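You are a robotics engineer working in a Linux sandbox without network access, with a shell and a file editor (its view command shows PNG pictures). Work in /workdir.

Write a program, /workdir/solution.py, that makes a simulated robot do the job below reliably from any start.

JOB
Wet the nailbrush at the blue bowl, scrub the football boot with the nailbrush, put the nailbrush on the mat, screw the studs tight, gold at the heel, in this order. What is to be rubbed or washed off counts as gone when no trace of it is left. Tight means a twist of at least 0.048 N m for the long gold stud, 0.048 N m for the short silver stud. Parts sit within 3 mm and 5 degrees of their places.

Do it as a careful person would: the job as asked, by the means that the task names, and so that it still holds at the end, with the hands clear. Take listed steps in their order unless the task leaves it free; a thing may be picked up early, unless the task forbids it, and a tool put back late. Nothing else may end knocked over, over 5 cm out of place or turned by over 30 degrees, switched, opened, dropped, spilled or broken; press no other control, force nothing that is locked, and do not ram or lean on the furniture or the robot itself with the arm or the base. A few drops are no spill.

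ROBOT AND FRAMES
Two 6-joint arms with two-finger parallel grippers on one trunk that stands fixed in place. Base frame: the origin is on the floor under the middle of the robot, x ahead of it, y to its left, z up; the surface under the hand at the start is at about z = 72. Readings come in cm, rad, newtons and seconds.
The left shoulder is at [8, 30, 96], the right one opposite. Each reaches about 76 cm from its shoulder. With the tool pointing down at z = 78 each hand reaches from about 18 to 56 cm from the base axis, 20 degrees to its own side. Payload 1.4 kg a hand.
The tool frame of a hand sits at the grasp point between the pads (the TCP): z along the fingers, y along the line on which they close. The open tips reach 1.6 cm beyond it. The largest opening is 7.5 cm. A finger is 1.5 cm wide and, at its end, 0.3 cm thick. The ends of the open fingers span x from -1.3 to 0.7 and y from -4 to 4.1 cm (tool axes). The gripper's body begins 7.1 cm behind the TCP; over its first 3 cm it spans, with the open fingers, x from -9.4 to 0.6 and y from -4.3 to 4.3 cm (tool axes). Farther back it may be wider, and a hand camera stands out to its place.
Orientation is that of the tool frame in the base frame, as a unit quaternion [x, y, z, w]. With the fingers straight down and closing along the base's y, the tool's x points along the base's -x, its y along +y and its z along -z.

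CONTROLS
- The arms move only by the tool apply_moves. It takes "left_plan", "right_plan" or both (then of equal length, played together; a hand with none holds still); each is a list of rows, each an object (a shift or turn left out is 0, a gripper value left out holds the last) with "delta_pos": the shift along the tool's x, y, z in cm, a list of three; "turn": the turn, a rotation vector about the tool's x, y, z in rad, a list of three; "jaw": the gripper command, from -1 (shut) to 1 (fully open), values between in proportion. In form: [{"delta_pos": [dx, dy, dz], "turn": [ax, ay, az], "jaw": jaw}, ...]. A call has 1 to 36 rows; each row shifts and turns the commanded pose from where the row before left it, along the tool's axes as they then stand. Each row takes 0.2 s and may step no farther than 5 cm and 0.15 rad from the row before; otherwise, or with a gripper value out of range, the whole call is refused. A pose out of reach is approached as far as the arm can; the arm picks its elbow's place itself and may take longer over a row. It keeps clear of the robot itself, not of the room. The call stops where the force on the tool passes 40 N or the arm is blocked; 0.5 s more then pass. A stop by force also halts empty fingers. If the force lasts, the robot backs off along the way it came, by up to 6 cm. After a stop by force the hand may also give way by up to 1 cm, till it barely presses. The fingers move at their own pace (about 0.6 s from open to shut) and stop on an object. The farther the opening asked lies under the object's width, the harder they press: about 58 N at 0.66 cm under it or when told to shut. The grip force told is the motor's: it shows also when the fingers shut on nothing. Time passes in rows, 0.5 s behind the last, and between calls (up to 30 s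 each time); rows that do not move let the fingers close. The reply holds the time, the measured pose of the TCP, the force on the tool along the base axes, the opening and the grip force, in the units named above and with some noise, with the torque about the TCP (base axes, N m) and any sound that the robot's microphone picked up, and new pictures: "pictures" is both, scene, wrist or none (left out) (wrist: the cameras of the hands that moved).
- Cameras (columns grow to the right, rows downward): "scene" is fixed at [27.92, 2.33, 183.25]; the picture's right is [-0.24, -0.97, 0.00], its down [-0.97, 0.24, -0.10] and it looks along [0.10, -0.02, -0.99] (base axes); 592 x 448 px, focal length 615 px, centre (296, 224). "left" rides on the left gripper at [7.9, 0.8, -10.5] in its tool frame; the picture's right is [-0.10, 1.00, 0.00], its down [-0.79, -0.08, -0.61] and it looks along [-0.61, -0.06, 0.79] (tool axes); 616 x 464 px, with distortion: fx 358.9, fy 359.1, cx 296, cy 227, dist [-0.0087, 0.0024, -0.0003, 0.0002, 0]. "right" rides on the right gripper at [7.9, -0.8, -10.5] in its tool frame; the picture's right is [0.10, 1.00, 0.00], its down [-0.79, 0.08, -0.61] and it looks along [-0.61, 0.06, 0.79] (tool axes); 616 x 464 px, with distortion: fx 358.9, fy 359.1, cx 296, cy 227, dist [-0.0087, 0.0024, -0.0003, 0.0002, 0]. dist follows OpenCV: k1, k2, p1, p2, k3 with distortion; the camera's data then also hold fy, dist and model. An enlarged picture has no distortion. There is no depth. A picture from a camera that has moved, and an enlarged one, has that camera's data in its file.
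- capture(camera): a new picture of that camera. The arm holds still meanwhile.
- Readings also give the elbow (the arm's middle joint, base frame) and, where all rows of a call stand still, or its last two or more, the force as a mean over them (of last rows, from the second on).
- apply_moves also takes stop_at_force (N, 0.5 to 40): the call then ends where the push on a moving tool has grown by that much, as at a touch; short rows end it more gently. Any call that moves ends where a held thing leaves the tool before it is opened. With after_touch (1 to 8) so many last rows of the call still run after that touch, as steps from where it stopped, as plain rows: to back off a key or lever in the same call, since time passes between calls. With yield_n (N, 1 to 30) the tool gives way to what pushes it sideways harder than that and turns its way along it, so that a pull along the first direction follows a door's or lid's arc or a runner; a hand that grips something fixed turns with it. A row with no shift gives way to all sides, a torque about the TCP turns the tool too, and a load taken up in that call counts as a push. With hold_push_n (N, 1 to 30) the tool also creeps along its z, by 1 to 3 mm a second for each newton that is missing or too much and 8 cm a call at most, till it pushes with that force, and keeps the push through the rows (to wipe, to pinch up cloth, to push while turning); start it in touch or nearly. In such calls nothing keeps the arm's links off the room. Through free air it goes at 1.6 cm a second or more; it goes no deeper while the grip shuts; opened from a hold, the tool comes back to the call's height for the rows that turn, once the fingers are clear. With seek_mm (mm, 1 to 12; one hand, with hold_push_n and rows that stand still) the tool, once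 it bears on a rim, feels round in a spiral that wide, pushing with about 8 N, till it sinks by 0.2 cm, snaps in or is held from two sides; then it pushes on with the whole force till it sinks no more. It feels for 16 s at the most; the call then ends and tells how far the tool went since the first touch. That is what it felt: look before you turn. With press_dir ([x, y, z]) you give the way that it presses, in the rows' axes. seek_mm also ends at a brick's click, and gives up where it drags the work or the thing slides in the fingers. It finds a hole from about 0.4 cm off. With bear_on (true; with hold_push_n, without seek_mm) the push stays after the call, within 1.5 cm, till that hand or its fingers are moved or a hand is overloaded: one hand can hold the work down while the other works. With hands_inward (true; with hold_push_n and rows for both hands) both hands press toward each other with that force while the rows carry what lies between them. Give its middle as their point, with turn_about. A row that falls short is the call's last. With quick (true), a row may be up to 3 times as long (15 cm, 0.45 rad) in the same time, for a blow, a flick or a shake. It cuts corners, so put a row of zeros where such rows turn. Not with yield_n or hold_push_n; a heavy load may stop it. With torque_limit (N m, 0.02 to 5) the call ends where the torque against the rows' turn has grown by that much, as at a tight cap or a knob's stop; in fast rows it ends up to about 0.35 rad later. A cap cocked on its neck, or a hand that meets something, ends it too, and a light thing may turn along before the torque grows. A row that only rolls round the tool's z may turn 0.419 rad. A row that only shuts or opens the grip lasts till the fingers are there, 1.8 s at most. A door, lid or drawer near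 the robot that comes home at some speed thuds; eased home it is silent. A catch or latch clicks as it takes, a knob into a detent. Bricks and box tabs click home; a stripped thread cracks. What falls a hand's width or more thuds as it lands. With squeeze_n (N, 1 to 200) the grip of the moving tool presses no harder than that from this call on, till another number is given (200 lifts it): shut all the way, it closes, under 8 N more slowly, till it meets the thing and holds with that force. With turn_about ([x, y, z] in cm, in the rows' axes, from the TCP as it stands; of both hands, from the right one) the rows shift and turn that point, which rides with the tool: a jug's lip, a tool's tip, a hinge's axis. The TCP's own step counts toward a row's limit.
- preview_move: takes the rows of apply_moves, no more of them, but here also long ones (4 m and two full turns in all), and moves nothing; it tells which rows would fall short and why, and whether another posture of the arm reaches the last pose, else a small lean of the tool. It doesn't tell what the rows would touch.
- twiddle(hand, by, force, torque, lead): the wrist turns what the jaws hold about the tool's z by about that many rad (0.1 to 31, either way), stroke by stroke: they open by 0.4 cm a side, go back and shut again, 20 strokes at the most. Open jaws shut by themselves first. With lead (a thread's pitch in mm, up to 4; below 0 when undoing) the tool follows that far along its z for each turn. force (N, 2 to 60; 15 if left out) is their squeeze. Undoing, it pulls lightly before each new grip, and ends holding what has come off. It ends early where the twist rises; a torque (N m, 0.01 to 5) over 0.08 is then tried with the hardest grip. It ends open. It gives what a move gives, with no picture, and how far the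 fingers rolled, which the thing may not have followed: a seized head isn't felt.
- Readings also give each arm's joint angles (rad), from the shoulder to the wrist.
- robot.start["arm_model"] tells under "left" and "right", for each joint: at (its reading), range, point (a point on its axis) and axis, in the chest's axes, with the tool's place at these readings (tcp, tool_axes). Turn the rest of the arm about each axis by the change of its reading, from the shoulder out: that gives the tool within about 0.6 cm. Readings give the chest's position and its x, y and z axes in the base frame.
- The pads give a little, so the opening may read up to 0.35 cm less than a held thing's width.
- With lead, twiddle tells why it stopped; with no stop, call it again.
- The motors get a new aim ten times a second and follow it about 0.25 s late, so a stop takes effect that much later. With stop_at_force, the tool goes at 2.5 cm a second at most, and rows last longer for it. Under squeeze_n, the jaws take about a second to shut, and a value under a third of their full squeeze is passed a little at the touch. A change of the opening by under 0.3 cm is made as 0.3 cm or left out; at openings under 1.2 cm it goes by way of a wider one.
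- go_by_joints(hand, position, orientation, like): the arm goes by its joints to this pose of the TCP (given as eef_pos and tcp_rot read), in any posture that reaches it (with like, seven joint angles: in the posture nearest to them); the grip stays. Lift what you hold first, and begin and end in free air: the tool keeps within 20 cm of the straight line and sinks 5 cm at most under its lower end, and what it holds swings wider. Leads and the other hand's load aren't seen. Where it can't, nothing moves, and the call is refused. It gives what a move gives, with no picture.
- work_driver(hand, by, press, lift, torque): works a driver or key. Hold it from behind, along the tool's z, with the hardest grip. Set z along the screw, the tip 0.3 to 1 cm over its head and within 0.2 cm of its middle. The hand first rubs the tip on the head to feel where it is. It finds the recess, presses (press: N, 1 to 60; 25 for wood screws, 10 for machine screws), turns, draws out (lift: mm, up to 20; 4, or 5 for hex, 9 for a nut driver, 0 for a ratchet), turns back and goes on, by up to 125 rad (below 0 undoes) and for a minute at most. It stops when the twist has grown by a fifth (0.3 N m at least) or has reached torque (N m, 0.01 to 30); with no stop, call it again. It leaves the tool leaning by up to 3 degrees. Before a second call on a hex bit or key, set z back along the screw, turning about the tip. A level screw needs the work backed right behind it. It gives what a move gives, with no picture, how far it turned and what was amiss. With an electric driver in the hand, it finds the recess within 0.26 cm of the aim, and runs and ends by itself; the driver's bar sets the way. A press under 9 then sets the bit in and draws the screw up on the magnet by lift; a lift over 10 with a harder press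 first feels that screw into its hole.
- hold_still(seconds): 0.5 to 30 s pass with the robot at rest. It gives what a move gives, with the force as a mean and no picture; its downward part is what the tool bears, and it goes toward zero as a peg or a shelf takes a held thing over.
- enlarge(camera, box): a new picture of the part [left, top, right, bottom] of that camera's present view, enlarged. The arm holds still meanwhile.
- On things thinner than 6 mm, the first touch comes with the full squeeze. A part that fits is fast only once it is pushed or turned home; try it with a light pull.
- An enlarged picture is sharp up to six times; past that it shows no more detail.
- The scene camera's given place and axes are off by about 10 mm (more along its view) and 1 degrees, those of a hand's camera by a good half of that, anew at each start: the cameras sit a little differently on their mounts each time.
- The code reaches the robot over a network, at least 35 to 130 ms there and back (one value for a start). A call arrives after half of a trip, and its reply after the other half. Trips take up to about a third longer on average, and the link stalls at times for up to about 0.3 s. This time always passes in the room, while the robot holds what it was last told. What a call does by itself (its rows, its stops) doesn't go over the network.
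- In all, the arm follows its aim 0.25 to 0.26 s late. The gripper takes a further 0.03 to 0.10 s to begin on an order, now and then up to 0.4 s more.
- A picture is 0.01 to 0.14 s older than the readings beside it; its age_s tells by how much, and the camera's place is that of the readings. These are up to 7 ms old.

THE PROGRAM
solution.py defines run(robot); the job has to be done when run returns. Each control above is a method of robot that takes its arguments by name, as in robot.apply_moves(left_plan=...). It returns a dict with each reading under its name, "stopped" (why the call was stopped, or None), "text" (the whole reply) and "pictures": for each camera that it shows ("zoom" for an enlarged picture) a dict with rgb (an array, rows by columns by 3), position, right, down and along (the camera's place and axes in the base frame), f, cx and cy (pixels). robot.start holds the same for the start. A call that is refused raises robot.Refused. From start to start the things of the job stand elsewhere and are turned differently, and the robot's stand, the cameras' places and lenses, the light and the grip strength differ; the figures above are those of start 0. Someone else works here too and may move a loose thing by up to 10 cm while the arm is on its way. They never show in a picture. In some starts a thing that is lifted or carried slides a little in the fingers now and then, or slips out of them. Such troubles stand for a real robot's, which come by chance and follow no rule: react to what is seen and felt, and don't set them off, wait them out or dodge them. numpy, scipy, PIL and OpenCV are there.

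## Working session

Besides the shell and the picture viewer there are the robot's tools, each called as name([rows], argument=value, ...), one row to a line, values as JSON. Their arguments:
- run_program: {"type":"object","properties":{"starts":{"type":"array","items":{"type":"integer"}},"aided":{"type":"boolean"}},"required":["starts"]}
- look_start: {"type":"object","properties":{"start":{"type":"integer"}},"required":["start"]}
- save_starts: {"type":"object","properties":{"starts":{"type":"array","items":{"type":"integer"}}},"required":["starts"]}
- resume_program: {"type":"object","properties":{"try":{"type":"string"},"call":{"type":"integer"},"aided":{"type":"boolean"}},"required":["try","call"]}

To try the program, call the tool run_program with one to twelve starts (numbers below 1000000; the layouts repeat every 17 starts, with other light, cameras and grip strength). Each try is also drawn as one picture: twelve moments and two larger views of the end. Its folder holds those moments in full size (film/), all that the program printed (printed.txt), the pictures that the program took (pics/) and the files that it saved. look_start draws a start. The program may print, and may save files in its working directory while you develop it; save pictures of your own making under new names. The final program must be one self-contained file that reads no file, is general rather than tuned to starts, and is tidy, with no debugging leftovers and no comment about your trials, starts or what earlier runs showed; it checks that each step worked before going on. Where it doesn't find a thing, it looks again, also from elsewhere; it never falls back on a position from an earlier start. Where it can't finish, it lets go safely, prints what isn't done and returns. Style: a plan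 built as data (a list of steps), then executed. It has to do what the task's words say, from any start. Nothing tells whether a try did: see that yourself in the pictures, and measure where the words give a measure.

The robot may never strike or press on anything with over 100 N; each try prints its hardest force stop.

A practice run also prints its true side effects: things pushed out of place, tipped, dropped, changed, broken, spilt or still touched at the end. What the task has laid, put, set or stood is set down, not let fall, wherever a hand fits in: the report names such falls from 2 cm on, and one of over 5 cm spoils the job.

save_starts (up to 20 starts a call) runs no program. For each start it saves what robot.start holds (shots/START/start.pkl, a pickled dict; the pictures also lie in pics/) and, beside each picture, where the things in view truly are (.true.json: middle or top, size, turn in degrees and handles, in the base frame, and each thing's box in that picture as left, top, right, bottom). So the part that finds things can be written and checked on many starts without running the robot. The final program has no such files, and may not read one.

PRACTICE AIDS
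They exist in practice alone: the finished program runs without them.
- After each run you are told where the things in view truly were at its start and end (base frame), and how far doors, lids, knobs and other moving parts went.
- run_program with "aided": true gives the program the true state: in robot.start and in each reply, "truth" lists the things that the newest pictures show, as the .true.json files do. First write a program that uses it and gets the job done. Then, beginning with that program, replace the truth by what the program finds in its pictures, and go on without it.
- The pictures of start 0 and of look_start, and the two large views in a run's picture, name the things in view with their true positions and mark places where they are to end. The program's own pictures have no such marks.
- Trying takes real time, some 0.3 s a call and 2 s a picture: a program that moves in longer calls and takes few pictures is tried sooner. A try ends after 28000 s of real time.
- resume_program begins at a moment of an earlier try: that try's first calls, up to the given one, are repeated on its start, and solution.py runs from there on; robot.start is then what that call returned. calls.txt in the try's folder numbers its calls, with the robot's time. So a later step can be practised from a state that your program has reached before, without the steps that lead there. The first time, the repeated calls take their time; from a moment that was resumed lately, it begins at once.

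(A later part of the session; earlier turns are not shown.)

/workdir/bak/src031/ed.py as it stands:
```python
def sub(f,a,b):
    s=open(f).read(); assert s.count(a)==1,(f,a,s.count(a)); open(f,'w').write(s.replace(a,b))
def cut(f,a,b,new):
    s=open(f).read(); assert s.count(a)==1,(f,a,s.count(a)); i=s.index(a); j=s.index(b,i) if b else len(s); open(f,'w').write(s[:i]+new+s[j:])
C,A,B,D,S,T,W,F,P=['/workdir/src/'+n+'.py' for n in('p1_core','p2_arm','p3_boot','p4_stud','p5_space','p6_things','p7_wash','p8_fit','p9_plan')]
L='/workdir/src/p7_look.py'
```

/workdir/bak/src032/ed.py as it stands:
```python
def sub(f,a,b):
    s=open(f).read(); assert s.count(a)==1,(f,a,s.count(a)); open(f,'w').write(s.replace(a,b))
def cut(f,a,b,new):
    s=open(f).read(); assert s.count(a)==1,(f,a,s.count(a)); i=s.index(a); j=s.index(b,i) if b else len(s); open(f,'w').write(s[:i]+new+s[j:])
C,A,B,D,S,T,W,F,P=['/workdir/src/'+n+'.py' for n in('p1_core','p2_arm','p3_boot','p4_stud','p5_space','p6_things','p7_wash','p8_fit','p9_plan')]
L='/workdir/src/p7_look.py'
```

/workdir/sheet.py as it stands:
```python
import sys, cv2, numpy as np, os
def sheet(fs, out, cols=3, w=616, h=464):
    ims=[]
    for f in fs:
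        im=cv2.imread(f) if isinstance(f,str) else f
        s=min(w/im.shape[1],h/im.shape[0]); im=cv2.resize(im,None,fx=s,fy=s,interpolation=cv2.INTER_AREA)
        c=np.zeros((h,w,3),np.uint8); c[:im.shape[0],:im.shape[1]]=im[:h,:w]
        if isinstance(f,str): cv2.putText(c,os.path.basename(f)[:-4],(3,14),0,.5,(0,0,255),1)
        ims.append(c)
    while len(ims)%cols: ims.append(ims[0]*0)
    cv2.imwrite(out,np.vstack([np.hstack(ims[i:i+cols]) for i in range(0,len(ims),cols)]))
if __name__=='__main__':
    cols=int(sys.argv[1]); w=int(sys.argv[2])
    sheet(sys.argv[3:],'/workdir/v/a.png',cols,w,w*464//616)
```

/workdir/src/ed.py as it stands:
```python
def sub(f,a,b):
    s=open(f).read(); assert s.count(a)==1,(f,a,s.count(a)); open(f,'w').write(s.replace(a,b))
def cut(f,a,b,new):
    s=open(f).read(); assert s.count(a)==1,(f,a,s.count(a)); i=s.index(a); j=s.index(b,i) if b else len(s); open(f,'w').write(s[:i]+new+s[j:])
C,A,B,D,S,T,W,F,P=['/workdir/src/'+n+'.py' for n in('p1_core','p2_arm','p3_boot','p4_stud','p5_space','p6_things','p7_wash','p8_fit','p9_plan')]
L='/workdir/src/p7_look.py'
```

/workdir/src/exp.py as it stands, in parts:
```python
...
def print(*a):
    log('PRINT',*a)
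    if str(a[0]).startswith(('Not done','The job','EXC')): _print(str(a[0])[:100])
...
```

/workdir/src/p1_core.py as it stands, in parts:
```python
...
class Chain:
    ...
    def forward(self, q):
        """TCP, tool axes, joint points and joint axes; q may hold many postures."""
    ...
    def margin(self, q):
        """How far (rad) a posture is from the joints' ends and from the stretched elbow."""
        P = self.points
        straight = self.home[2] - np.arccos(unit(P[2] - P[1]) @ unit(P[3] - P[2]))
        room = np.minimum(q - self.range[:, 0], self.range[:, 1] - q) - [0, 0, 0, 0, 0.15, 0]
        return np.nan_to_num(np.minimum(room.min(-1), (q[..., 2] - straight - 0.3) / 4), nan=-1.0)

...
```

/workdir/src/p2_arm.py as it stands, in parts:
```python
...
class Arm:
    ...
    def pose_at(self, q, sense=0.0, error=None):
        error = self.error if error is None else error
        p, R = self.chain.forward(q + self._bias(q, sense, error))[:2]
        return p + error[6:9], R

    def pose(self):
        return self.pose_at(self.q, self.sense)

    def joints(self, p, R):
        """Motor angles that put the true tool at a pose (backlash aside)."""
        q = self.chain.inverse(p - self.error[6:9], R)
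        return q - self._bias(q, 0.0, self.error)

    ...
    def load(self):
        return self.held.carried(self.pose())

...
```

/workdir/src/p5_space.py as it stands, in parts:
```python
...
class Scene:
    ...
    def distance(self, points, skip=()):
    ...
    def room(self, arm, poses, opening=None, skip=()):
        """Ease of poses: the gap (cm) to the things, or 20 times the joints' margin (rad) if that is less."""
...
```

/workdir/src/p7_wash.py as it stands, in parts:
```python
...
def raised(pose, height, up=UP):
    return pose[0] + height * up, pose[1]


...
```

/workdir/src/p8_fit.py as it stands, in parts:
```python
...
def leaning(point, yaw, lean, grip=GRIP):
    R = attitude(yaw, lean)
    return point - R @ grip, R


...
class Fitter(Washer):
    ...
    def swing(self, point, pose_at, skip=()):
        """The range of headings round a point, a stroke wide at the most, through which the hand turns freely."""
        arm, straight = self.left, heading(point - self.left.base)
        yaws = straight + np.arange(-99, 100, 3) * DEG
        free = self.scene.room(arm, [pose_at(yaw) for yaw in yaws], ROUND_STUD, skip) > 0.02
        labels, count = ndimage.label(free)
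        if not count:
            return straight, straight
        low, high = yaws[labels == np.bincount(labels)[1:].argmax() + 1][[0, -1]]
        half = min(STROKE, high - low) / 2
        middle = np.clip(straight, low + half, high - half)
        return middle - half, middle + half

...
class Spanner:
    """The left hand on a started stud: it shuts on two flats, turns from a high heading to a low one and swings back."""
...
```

```bash
cd /workdir; cat src/p2_arm.py
```

```text
# ---------------------------------------------------------------- one soft arm with its camera

TIP = np.array([0.55, 0.0, 1.5])          # fingertip corner that the hand camera sees, tool frame
TIP_HALF = 0.13                           # from the pad to the middle of that corner
FULL_OPENING = 7.5
BACKLASH = np.array([0.17, 0.06, 0.04, 0.04, 0.1, 0.08]) * DEG
STICKING = np.array([2.2, 3.0, 3.0, 3.0, 2.5, 2.5]) * 1e-3
GIVE = 1 / np.array([80, 80, 80, 15, 10, 10])      # rad per N m
# Unknowns of the calibration: joint zeros, foot shift, camera shift, camera turn, sag, backlash.
SPREAD = np.r_[[0.04] * 6, [2.0] * 3, [0.8] * 3, [0.012] * 3, 0.0005, [0.0008] * 6]


def hand_solids(pose, opening):
    """The palm and the fingers as convex solids, for what they hide from a camera."""
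    solids = [block(pose, (-9.6, -6, -12), (0.8, 6, -5.0))]
    for side in (-1, 1):
        normals = np.array([[0, -side, 0], [0, side, 0.42], [0, 0, 1], [1, 0, 0.03], [-1, 0, 0.7], [0, 0, -1]])
        offsets = np.array([0.03 - opening / 2, opening / 2 + 1.1, 1.68, 0.72, 2.1, 5.1])
        normals = normals @ pose[1].T
        solids.append((normals, offsets + normals @ pose[0]))
    return solids


def wrist_solids(pose):
    return [block(pose, (-9.6, -5, -19), (1, 5, -9)), block(pose, (0, -2.5, -14), (10, 2.5, -9))]


class Arm:
    """Moves the true fingertips through true poses, in spite of friction and wrong joint zeros."""

    def __init__(self, robot, side):
        self.robot, self.side = robot, side
        start = robot.start
        self.chain = Chain(start["arm_model"][side], np.array(start["chest position"]))
        self.base = self.chain.points[0]
        self.error = np.zeros(len(SPREAD))
        self.friction = np.array([[5.0, 2.4, 18.0, 13.0, 11.0, 11.0], [5.0, 2.2, 14.0, 13.0, 11.0, 11.0]]) * 1e-3
        self.sense = np.zeros(6)
        self.sightings = []
        self.tips = self.held = None
        self.jaw, self.astray = 1.0, False
        self.q = self.chain.home
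        self._read(start)
        self.aim = self.q.copy()
        view = View(start["pictures"][side])
        p, R = self.chain.forward(self.q)[:2]
        self.mount = R.T @ (view.p - p), R.T @ view.R
        self.lens = view
        self.brightest = np.zeros(view.rgb.shape[:2], np.uint8)

    # -- model

    def _read(self, reply):
        q = np.array(reply[self.side + "_joint angles"])[self.chain.index]
        J = self.chain.jacobian(q)[:3]
        miss = np.array(reply[self.side + "_eef_pos"]) - self.chain.forward(q)[0]
        q = q + J.T @ np.linalg.solve(J @ J.T + 500 * np.eye(3), miss)
        self.moved, self.q = q - self.q, q
        self.opening = reply[self.side + "_opening"]
        return reply

    def _bias(self, q, sense, error):
        bias = error[:6] - (BACKLASH + error[16:]) * sense + 0 * q
        bias[..., 1] += error[15] * (self.chain.shoulder_load(q) - 8)
        return bias

    def pose_at(self, q, sense=0.0, error=None):
        error = self.error if error is None else error
        p, R = self.chain.forward(q + self._bias(q, sense, error))[:2]
        return p + error[6:9], R

    def pose(self):
        return self.pose_at(self.q, self.sense)

    def joints(self, p, R):
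        """Motor angles that put the true tool at a pose (backlash aside)."""
        q = self.chain.inverse(p - self.error[6:9], R)
        return q - self._bias(q, 0.0, self.error)

    def camera(self, pose=None, error=None):
        """Pose of the hand camera for a pose of the tool; in the tool's own frame without one."""
        error = self.error if error is None else error
        p, R = pose or (np.zeros(3), np.eye(3))
        return p + R @ (self.mount[0] + error[9:12]), R @ self.mount[1] @ from_vector(error[12:15])

    def calibrate(self):
        """Fit the arm's and the camera's errors to all landmarks seen so far and to the fingertips."""
        seen = self.sightings[-24:] + self.sightings[:-24][:12]
        q, sense = np.array([s[0] for s in seen]), np.array([s[1] for s in seen])

        def slopes(points, p, R):
            d = (points - p) @ R
            return (d[:, :2] / d[:, 2:]).ravel()

        whiten = []
        for (_, _, points, _, noise), p, R in zip(seen, *self.camera(self.pose_at(q, sense))):
            here = slopes(points, p, R)
            play = [slopes(points, p + d, R) - here for d in 0.035 * np.eye(3)]
            play += [slopes(points, p, from_vector(d) @ R) - here for d in 0.0015 * np.eye(3)]
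            spread = np.array(play).T @ np.array(play) + noise ** 2 * np.eye(len(here))
            whiten.append(np.linalg.inv(np.linalg.cholesky(spread)))
        tips = TIP + np.outer([-1, 1], [0, FULL_OPENING / 2 + TIP_HALF, 0])

        def misfit(x):
            error = x * SPREAD
            cameras = zip(*self.camera(self.pose_at(q, sense, error), error))
            parts = [w @ (slopes(s[2], *c) - s[3].ravel()) for w, s, c in zip(whiten, seen, cameras)]
            if self.tips is not None:
                parts.append((slopes(tips, *self.camera(None, error)) - self.tips.ravel()) / 0.0005)
            return np.concatenate(parts + [x])

        fit = least_squares(misfit, self.error / SPREAD, loss="soft_l1", f_scale=2.5, max_nfev=15)
        self.error = fit.x * SPREAD
        return float(np.sqrt(np.mean(fit.fun ** 2)))

    # -- pictures

    def view(self, picture):
        return View(picture, self.camera(self.pose()), hand_solids(self.pose(), self.opening))

    def solids(self, pad=0.0):
        """The hand and the links as convex solids."""
        joints = self.chain.forward(self.q + self.error[:6])[2] + self.error[6:9]
        solids = hand_solids(self.pose(), self.opening) + wrist_solids(self.pose())
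        for a, b in zip(joints[1:4], joints[2:5]):
            R = Rotation.align_vectors([unit(b - a)], [UP])[0].as_matrix()
            solids.append(block((a, R), (-4, -4, -3), (4, 4, np.linalg.norm(b - a) + 3)))
        return [(normals, offsets + pad) for normals, offsets in solids]

    def in_view(self, points):
        """Which points of the tool frame the hand camera shows, with room to spare."""
        self.lens.p, self.lens.R = self.camera()
        rows, columns = np.mgrid[:self.lens.size[1]:8, :self.lens.size[0]:8]
        far = self.lens.p + 30 * self.lens.rays(np.stack([columns.ravel(), rows.ravel()], -1))
        solids = hand_solids((np.zeros(3), np.eye(3)), self.opening) + ([self.held.solid()] if self.held else [])
        free = ndimage.binary_erosion(self.lens.shows(far, solids).reshape(rows.shape), iterations=2)
        at = np.clip(np.round(self.lens.pixels(points) / 8).astype(int), 0, np.array(free.shape[::-1]) - 1)
        return free[at[..., 1], at[..., 0]]

    def look(self):
        view = self.view(self.robot.capture(camera=self.side)["pictures"][self.side])
        if self.opening > FULL_OPENING - 0.1:
            self.brightest = np.maximum(self.brightest, view.rgb.max(2))
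        if self.held:
            view.solids.append(self.load().solid())
        return view

    def load(self):
        return self.held.carried(self.pose())

    def zoom(self, point, width):
        """An enlarged picture about `width` cm wide around a point."""
        self.lens.p, self.lens.R = self.camera(self.pose())
        size = self.lens.size
        half = size / 2 * np.clip(width * self.lens.scale(point) / size[0], 1 / 6, 1.0)
        middle = np.clip(self.lens.pixels(point), half, size - half)
        box = [float(v) for v in np.r_[middle - half, middle + half]]
        return self.view(self.robot.enlarge(camera=self.side, box=box)["pictures"]["zoom"])

    # -- motion

    def _drag(self, q, sense):
        """How far the aim has to lead each joint to keep it moving."""
        drag = np.where(sense < 0, self.friction[0], self.friction[1]) * sense
        drag[..., 1] *= np.maximum(self.chain.shoulder_load(q), 3.0)
        return drag

    def _rows(self, aims, jaws):
        rows, last = [], self.chain.forward(self.aim)[:2]
        for pose, jaw in zip(zip(*self.chain.forward(np.array(aims))[:2]), jaws):
            for p, R in between(last, pose, 4.9, 0.148):
                rows.append({"delta_pos": (last[1].T @ (p - last[0])).tolist(),
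                             "turn": to_vector(last[1].T @ R).tolist(), "jaw": float(jaw)})
                last = p, R
        return rows

    def send(self, aims, jaws=None, **options):
        """Play motor aims, one to a row."""
        jaws = [self.jaw] * len(aims) if jaws is None else jaws
        rows = self._rows(aims, jaws)
        for first in range(0, len(rows), 36):
            reply = self._read(self.robot.apply_moves(**{self.side + "_plan": rows[first:first + 36]}, **options))
            if reply["stopped"]:
                self.aim, self.jaw, self.astray = self.q.copy(), jaws[-1], True
                raise Stopped(reply["stopped"])
        self.aim, self.jaw = np.array(aims[-1]), jaws[-1]
        ahead = (self.aim - self.q) / (0.6 * self._drag(self.q, np.ones(6)))
        self.sense = np.where(abs(self.moved) > 0.001, np.clip(ahead, -1, 1), self.sense)

    def aims(self, path):
        """Motor aims that lead the joints through a row of postures."""
        if not (self.chain.margin(path) > -0.02).all():
            raise Trouble(f"the {self.side} arm cannot reach there")
        lash = BACKLASH + self.error[16:]
        sense, last, aims = self.sense, self.q - lash * self.sense, []
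        for q in path:
            sense = np.clip(sense + (q - last) / 0.002, -1, 1)
            aims.append(q + lash * sense + self._drag(q, sense))
            last = q
        return list(np.clip(aims, self.chain.range[:, 0] + 0.003, self.chain.range[:, 1] - 0.003))

    def follow(self, poses, rest=1, jaws=None, **options):
        aims = self.aims(self.joints(*stack(poses)))
        self.send(aims + aims[-1:] * rest, jaws and list(jaws) + jaws[-1:] * rest, **options)

    def push(self, poses, forces, about):
        """Go through poses while the tool point `about` pushes with a force (N) at each."""
        path = self.joints(*stack(poses))
        give = [GIVE * (force @ self.chain.jacobian(q, about)[:3]) / 100 for q, force in zip(path, forces)]
        self.send(list(np.clip(np.add(self.aims(path), give), *(self.chain.range + [0.003, -0.003]).T)))

    def line(self, pose, step=4.0, turn=0.13, about=(0, 0, 0), **options):
        self.follow(between(self.pose(), pose, step, turn, about), **options)

    def set_opening(self, width, rest=2, **options):
        self.jaw = float(np.clip(2 * width / FULL_OPENING - 1, -1, 1))
        self.send([self.aim] * rest, **options)

    def rise(self, height, step=1.2):
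        """Go up, or where the arm cannot, as nearly up as it can."""
        p, R = self.pose()
        inward = unit((self.base - p) * [1, 1, 0])
        for way in (UP, UP + 0.5 * inward, UP - 0.5 * inward, UP - R[:, 2], UP + inward, UP - inward, 0.5 * UP):
            poses = between((p, R), (p + height * way, R), step)
            if (self.chain.margin(self.joints(*stack(poses))) > -0.02).all():
                return self.follow(poses)

    def resync(self):
        """Make the robot's aim and the one kept here the same again; in free air only."""
        self.aim = np.clip(self.q, self.chain.range[:, 0] + 0.01, self.chain.range[:, 1] - 0.01)
        p, R = self.chain.forward(self.aim)[:2]
        like = np.zeros(7)
        like[self.chain.index] = self.aim
        self._read(self.robot.go_by_joints(hand=self.side, position=p.tolist(), like=like.tolist(),
                                           orientation=Rotation.from_matrix(R).as_quat().tolist()))
        self.astray = False

    def back_off(self):
        """Get free after a stop: a little up, then in step with the robot again."""
        self.rise(3)
        self.resync()

    def nudge(self, miss, about, weight):
        """A small correction by as few joints as will do, since each of them sticks and slips."""
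        A, b = weight @ self.chain.jacobian(self.q, about), weight @ miss
        best = (b @ b * 0.8, np.zeros(6))
        doubt = STICKING + 0.5 * BACKLASH
        for used in itertools.product((False, True), repeat=6):
            used, step = np.array(used), np.zeros(6)
            if used.any():
                B = A[:, used]
                step[used] = np.linalg.solve(B.T @ B + 2 * np.eye(used.sum()), B.T @ b)
                cost = ((A @ step - b) ** 2).sum() + 0.3 * ((B * doubt[used]) ** 2).sum()
                best = min(best, (cost, step), key=lambda c: c[0])
        step = best[1]
        if not step.any():
            return False
        sense = np.where(step != 0, np.sign(step), self.sense)
        lead = self._drag(self.q, sense)
        stuck = (sense * (self.aim - self.q) > 0.6 * abs(lead)) & (abs(self.moved) < 0.0007)
        lead = np.where(stuck, sense * np.maximum(abs(lead), abs(self.aim - self.q)), lead)
        step = step + (BACKLASH + self.error[16:]) * (sense - self.sense)
        self.send([self.q + np.where(step != 0, step + lead, 0.2 * lead)] * 2)
        return True

    def relax(self, rest=1, **options):
        """Take the lead off the joints, so that they do not creep on."""
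        self.send([self.q + 0.2 * self._drag(self.q, self.sense)] * rest, **options)

    def settle(self, pose, about=(0, 0, 0), within=(0.1, 0.1, 0.1), axes=np.eye(3), tries=6):
        """Bring the tool point `about` to its place in a pose, within tolerances along the given axes."""
        weight = np.zeros((6, 6))
        weight[:3, :3], weight[3:, 3:] = (axes * (0.1 / np.array(within))).T, np.diag([2.5, 2.5, 2.0])
        for attempt in range(tries + 1):
            p, R = self.pose()
            miss = np.r_[pose[0] - p + (pose[1] - R) @ about, to_vector(pose[1] @ R.T)]
            if abs(weight @ miss).max() < 0.1:
                return True
            if attempt == tries or not self.nudge(miss, about, weight):
                return False
```

```bash
cd /workdir; cat > /tmp/e1.py <<'EOF'
exec(open('/workdir/src/ed.py').read())
sub(F,"""        free = self.scene.room(arm, [pose_at(yaw) for yaw in yaws], ROUND_STUD, skip) > 0.02
""","""        sunk = max(0, self.scene.boot.p[2] + WASHER_TOP - point[2])
        free = self.scene.room(arm, [raised(pose_at(yaw), sunk) for yaw in yaws], ROUND_STUD, skip) > 0.02
""")
EOF
python3 /tmp/e1.py
cat > /tmp/t5.py <<'EOF'
exec(open('/workdir/src/off.py').read()); import cloudpickle_ as cp
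J=cp.load(None,'/workdir/runs/032_start136/state13.pkl',Worker,globals())
s=Spanner(J,1); print(s.lean/DEG,s.low/DEG,s.high/DEG)
EOF
python3 /tmp/t5.py
ls runs/032_start143 | head -40; grep -n "leant\|leaned" -r runs/0[23]*/printed.txt | head; grep -n -i "forearm" -r runs/*/*.txt | cut -c1-260 | head -20
```

```text
50.0 -76.20008845307933 45.799911546920654
calls.txt
film
film.png
fit001.jpg
fit002.jpg
fit003.jpg
fit004.jpg
fit005.jpg
fit006.jpg
fit007.jpg
fit008.jpg
fit009.jpg
fit010.jpg
fit011.jpg
fit012.jpg
fit013.jpg
fit014.jpg
fit015.jpg
fit016.jpg
fit017.jpg
fit018.jpg
fit019.jpg
fit020.jpg
fit021.jpg
fit022.jpg
fit023.jpg
fit024.jpg
fit025.jpg
fit026.jpg
fit027.jpg
fit028.jpg
fit029.jpg
fit030.jpg
fit031.jpg
fit032.jpg
fit033.jpg
fit034.jpg
fit035.jpg
fit036.jpg
fit037.jpg
runs/028_start114/log.txt:324:    ! 690 apply_moves None the left forearm leant on something, up to 15 N
runs/028_start114/log.txt:325:    ! 691 apply_moves None the left forearm leant on something, up to 15 N
runs/028_start114/log.txt:326:    ! 692 apply_moves None the left forearm leant on something, up to 15 N
runs/028_start114/log.txt:327:    ! 693 apply_moves None the left forearm leant on something, up to 27 N
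runs/028_start114/log.txt:328:    ! 694 apply_moves None the left forearm leant on something, up to 27 N
runs/028_start114/log.txt:330:    ! 696 apply_moves None the left forearm leant on something, up to 9 N
runs/028_start114/log.txt:331:    ! 697 apply_moves None the left forearm leant on something, up to 5 N
runs/028_start114/log.txt:332:    ! 698 apply_moves None the left forearm leant on something, up to 5 N
runs/028_start114/log.txt:333:    ! 699 apply_moves None the left forearm leant on something, up to 4 N
runs/028_start114/log.txt:335:    ! 701 apply_moves None the left forearm leant on something, up to 8 N
runs/028_start114/log.txt:336:    ! 702 apply_moves None the left forearm leant on something, up to 8 N
runs/028_start114/log.txt:337:    ! 703 apply_moves None the left forearm leant on something, up to 9 N
runs/028_start114/log.txt:338:    ! 704 apply_moves None the left forearm leant on something, up to 8 N
runs/028_start114/log.txt:340:    ! 706 apply_moves None the left forearm leant on something, up to 10 N
runs/028_start114/log.txt:341:    ! 707 apply_moves None the left forearm leant on something, up to 10 N
runs/028_start114/log.txt:342:    ! 708 apply_moves None the left forearm leant on something, up to 11 N
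runs/032_start143/log.txt:346:    ! 755 apply_moves None the left forearm leant on something, up to 8 N
runs/032_start143/log.txt:347:    ! 756 apply_moves None the left forearm leant on something, up to 6 N
```

```bash
cd /workdir; sed -n 316,346p runs/028_start114/log.txt | cut -c1-220; echo; sed -n 336,356p runs/032_start143/log.txt | cut -c1-220; sed -n 745,760p runs/032_start143/calls.txt | cut -c1-300; ls runs/032_start143/film runs/032_start143/pics | head -40; cat src/dev.py | head -120
```

```text
   see 113 s 0.37 mid [58.3  15.25 86.91] t4 y14 in [ 0.45 -0.02  1.68] lean 53 | ver stud [58.4, 16.1, 86.9] y16.0 t0
    shut t1381 at [58.1  15.23 87.01] yaw 14.2 open 1.59 grip 21.3 F [-0.52 -1.5   3.44] M [0.02, 0.06, 0.1]  
    turned t1384 at [57.9  15.35 87.01] yaw -11.3 open 1.81 grip 28.1 F [ 3.31 -2.46  0.84] M [-0.01, 0.06, 0.32]  
DONE screw a silver stud tight in the far middle socket t 1387.1 cpu 59
FROZEN state10.pkl at call 684
   take? s [-21.56  -3.42 -13.35] t176 7.59 3.1 in [ 0.22 -0.    1.32] lean 163 yaw -30
t1387 #684 take_stud 3.1
   exa 114 s 0.36 mid [33.45 15.18 72.86] t177 y-151 in [-0.99  0.19  3.78] lean 167 | ver stud [33.7, 15.8, 73.0] y-149.0 t180
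    ! 690 apply_moves None the left forearm leant on something, up to 15 N
    ! 691 apply_moves None the left forearm leant on something, up to 15 N
    ! 692 apply_moves None the left forearm leant on something, up to 15 N
    ! 693 apply_moves None the left forearm leant on something, up to 27 N
    ! 694 apply_moves None the left forearm leant on something, up to 27 N
   see 115 s 0.38 mid [33.41 15.12 72.92] t179 y-150 in [-0.81  0.15  3.41] lean 161 | ver stud [33.7, 15.8, 73.0] y-149.0 t180
    ! 696 apply_moves None the left forearm leant on something, up to 9 N
    ! 697 apply_moves None the left forearm leant on something, up to 5 N
    ! 698 apply_moves None the left forearm leant on something, up to 5 N
    ! 699 apply_moves None the left forearm leant on something, up to 4 N
   see 116 s 0.42 mid [33.4  15.07 72.95] t178 y-151 in [-0.18  0.08  1.68] lean 164 | ver stud [33.7, 15.8, 73.0] y-149.0 t180
    ! 701 apply_moves None the left forearm leant on something, up to 8 N
    ! 702 apply_moves None the left forearm leant on something, up to 8 N
    ! 703 apply_moves None the left forearm leant on something, up to 9 N
    ! 704 apply_moves None the left forearm leant on something, up to 8 N
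   see 117 s 0.40 mid [33.4  15.12 72.99] t177 y-151 in [-0.34  0.13  1.74] lean 163 | ver stud [33.7, 15.8, 73.0] y-149.0 t180
    ! 706 apply_moves None the left forearm leant on something, up to 10 N
    ! 707 apply_moves None the left forearm leant on something, up to 10 N
    ! 708 apply_moves None the left forearm leant on something, up to 11 N
   see 118 s 0.49 mid [33.4  15.17 73.14] t178 y-151 in [-0.17  0.22  0.77] lean 161 | ver stud [33.7, 15.8, 73.0] y-149.0 t180
   see 119 s 0.46 mid [33.39 15.12 73.15] t178 y-151 in [-0.17 -0.01  0.85] lean 161 | ver stud [33.7, 15.8, 73.0] y-149.0 t180
   see 120 s 0.42 mid [33.38 15.15 73.15] t178 y-151 in [0.28 0.04 1.43] lean 163 | ver stud [33.7, 15.8, 73.0] y-149.0 t180
    taken t1426 at [33.47 15.12 73.24] yaw -32.7 open 1.59 grip 38.5 F [-1.54  0.94  0.41] M [-0.04, -0.05, 0.03]  

    ! 732 apply_moves stopped in row 9 (left hand): the torque grew by the amount asked; the commanded pose is now the measured one stopped in row 9 (left hand): the torque grew by the amount asked; the commanded pose is
   see 129 s 0.28 mid [52.41 16.94 86.9 ] t0 y13 in [2.39 0.02 3.08] lean 50 | ver stud [53.5, 16.2, 86.9] y73.0 t0
   see 130 s 0.40 mid [52.45 16.86 86.83] t0 y14 in [ 0.43 -0.07  1.6 ] lean 50 | ver stud [53.5, 16.2, 86.9] y73.0 t0
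    shut [-0.1  -0.13 -0.01] t1515 at [52.35 16.73 87.1 ] yaw 13.6 open 1.60 grip 21.9 F [-1.53  1.11  1.34] M [0.03, 0.08, -0.03]  
    turned t1518 at [52.22 16.93 87.04] yaw -12.2 open 1.82 grip 26.1 F [ 2.07 -2.04  0.95] M [-0.1, 0.15, 0.27]  
DONE screw a silver stud tight in the far middle socket t 1521.1 cpu 88
FROZEN state10.pkl at call 747
   take? s [-21.43  15.29 -13.34] t175 7.66 3.1 in [-0.15  0.    1.35] lean 163 yaw -5
t1521 #747 take_stud 3.1
   exa 131 s 0.37 mid [27.35 34.95 72.75] t177 y-125 in [-1.65  0.46  3.82] lean 168 | ver stud [28.8, 34.4, 73.0] y55.0 t180
    ! 755 apply_moves None the left forearm leant on something, up to 8 N
    ! 756 apply_moves None the left forearm leant on something, up to 6 N
   see 132 s 0.48 mid [27.28 35.09 73.08] t178 y-125 in [0.18 0.16 1.33] lean 162 | ver stud [28.8, 34.4, 73.0] y55.0 t180
   see 133 s 0.46 mid [27.3  35.05 73.08] t178 y-125 in [-0.18  0.01  1.39] lean 161 | ver stud [28.8, 34.4, 73.0] y55.0 t180
    taken t1544 at [26.97 35.11 73.28] yaw -6.2 open 1.60 grip 36.1 F [ 0.2  -0.1   0.14] M [0.03, 0.0, -0.02]  
   see 134 s 0.33 mid [27.49 35.11 75.92] t176 y-124 in [-0.18  0.03  1.41] lean 162 | ver stud [29.0, 34.4, 75.9] y54.0 t179
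   lay [ -8.5   18.   -12.46] t120
t1546 #769 lay_stud
   see 135 s 0.35 mid [39.74 37.61 76.14] t120 y-93 in [-0.36 -0.01  1.67] lean 161 | ver stud [40.7, 36.7, 76.4] y86.0 t119
   take? s [ -8.84  18.03 -12.46] t121 6.42 3.1 in [-0.15 -0.    1.35] lean 91 yaw 13
t1559 #776 take_stud 3.1
745 1518.4 s apply_moves
746 1519.3 s apply_moves
747 1521.1 s apply_moves
748 1522.3 s apply_moves
749 1526.2 s apply_moves
750 1526.9 s go_by_joints
751 1527.7 s apply_moves
752 1527.7 s enlarge
753 1529.5 s apply_moves
754 1530.5 s apply_moves
755 1531.8 s apply_moves
756 1532.8 s apply_moves
757 1533.7 s apply_moves
758 1534.7 s apply_moves
759 1535.4 s apply_moves
760 1535.5 s enlarge
runs/032_start143/film:
00_0s.png
01_58s.png
02_140s.png
03_246s.png
04_389s.png
05_601s.png
06_921s.png
07_1139s.png
08_1404s.png
09_1729s.png
10_2359s.png
11_2679s.png

runs/032_start143/pics:
000_left.json
000_left.png
000_right.json
000_right.png
000_scene.json
000_scene.png
005_scene.json
005_scene.png
009_left.json
009_left.png
010_zoom.json
010_zoom.png
013_left.json
013_left.png
014_zoom.json
014_zoom.png
017_left.json
017_left.png
018_zoom.json
018_zoom.png
020_left.json
020_left.png
021_zoom.json
021_zoom.png
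024_left.json
"""dev helpers: load parts as one namespace, logging robot wrapper"""
import glob, os, pickle, time, sys
os.environ.setdefault('OMP_NUM_THREADS','1'); os.environ.setdefault('OPENBLAS_NUM_THREADS','1')
def source():
    return ''.join(open(f).read() for f in sorted(glob.glob('/workdir/src/p[0-9]_*.py')))
def load(g):
    for f in sorted(glob.glob('/workdir/src/p[0-9]_*.py')):
        exec(compile(open(f).read(), f, 'exec'), g)
    g['np'].set_printoptions(linewidth=220, suppress=True, precision=2)
```

```bash
cd /workdir; cat > /tmp/t6.py <<'EOF'
exec(open('/workdir/src/off.py').read()); import cloudpickle_ as cp
for run,mid,yaw,lean in (('028_start114',(33.4,15.12,72.9),-30,-17),('032_start143',(27.3,35.05,73.0),-5,-17)):
    J=cp.load(None,'/workdir/runs/%s/state10.pkl'%run,Worker,globals())
    sc=J.scene; arm=J.left
    print(run,sc.boot.p)
    for up in (2.6,1.9,0.2):
        g=raised(leaning(np.array(mid),yaw*DEG,lean*DEG),up)
        q=arm.joints(*g); p,R,P,A=arm.chain.forward(q+arm.error[:6]); print(up,q,arm.chain.margin(q)); print(P+arm.error[6:9]); print('dist',sc.distance(P+arm.error[6:9]), sc.room(arm,[g],3.1))
    print(A); print(J.right.chain.forward(J.right.q)[2], J.right.pose()[0]); print(arm.chain.range)
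EOF
python3 /tmp/t6.py; python3 sheet.py 2 1400 runs/032_start143/film/08_1404s.png runs/032_start143/film/09_1729s.png runs/032_start143/film/00_0s.png runs/032_start143/film/10_2359s.png
```

```text
028_start114 [54.93 18.35 86.4 ]
2.6 [ 0.5   0.88  1.54  1.02  1.61 -0.02] 0.24958130388647404
[[  6.02  30.01  91.86]
 [  7.77  29.04  95.95]
 [ 25.54  19.23 112.83]
 [ 43.67   9.23  98.41]
 [ 45.08   8.46  90.18]
 [ 40.88  10.8   87.96]]
dist [19.86 23.95 36.34 12.96  6.78  9.4 ] [-0.01]
1.9 [ 0.5   0.9   1.54  1.    1.61 -0.02] 0.2501533824211731
[[  6.02  30.01  91.86]
 [  7.77  29.04  95.95]
 [ 25.77  19.11 112.5 ]
 [ 43.67   9.23  97.71]
 [ 45.08   8.46  89.48]
 [ 40.88  10.8   87.26]]
dist [19.86 23.95 35.93 12.41  6.59  9.31] [-0.37]
0.2 [ 0.5   0.94  1.54  0.96  1.61 -0.02] 0.2507484282424837
[[  6.02  30.01  91.86]
 [  7.77  29.04  95.95]
 [ 26.34  18.79 111.66]
 [ 43.67   9.23  96.01]
 [ 45.08   8.46  87.78]
 [ 40.88  10.8   85.56]]
dist [19.86 23.95 34.9  11.13  6.14  9.27] [-0.96]
[[ 0.    0.   -1.  ]
 [ 0.48  0.88  0.  ]
 [ 0.48  0.88  0.  ]
 [ 0.48  0.88  0.  ]
 [ 0.84 -0.46 -0.29]
 [ 0.25 -0.15  0.96]]
[[  6.01 -30.    91.91]
 [  6.7  -31.88  96.  ]
 [  9.14 -38.55 121.43]
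 [ 17.77 -62.18 123.17]
 [ 19.17 -66.04 115.85]
 [ 18.01 -62.33 112.25]] [ 15.98 -58.13  98.88]
[[-2.58  3.02]
 [-1.54  2.06]
 [ 0.03  3.05]
 [-1.54  1.54]
 [ 0.03  3.11]
 [-2.06  2.06]]
032_start143 [48.78 19.88 86.4 ]
2.6 [-0.14  0.6   2.07  0.71  1.6  -0.2 ] 0.38258869146790814
[[  6.    30.01  91.48]
 [  7.98  30.28  95.57]
 [ 22.56  32.26 117.49]
 [ 39.03  34.49  98.51]
 [ 40.68  34.72  90.29]
 [ 35.9   34.3   88.04]]
dist [19.48 23.57 38.28 13.96  6.86  9.87] [0.1]
1.9 [-0.14  0.62  2.07  0.68  1.6  -0.2 ] 0.38328994011367395
[[  6.    30.01  91.48]
 [  7.98  30.28  95.57]
 [ 23.01  32.32 117.18]
 [ 39.03  34.49  97.81]
 [ 40.68  34.72  89.59]
 [ 35.9   34.3   87.34]]
dist [19.48 23.57 37.77 13.36  6.48  9.78] [-0.3]
0.2 [-0.14  0.67  2.08  0.63  1.6  -0.2 ] 0.38420099403912183
[[  6.    30.01  91.48]
 [  7.98  30.28  95.57]
 [ 24.12  32.47 116.35]
 [ 39.03  34.49  96.11]
 [ 40.68  34.72  87.89]
 [ 35.9   34.3   85.64]]
dist [19.48 23.57 36.48 11.94  5.84  9.73] [-0.93]
[[ 0.    0.   -1.  ]
 [-0.13  0.99 -0.  ]
 [-0.13  0.99  0.  ]
 [-0.13  0.99  0.  ]
 [ 0.95  0.13 -0.29]
 [ 0.29 -0.03  0.96]]
[[  5.99 -30.01  91.9 ]
 [  6.67 -31.89  95.99]
 [  9.47 -39.63 121.07]
 [ 18.02 -63.26 123.25]
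 [ 19.48 -67.33 116.06]
 [ 18.07 -63.82 112.34]] [ 15.57 -58.21  98.67]
[[-2.58  3.02]
 [-1.54  2.06]
 [ 0.03  3.05]
 [-1.54  1.54]
 [ 0.03  3.11]
 [-2.06  2.06]]
```

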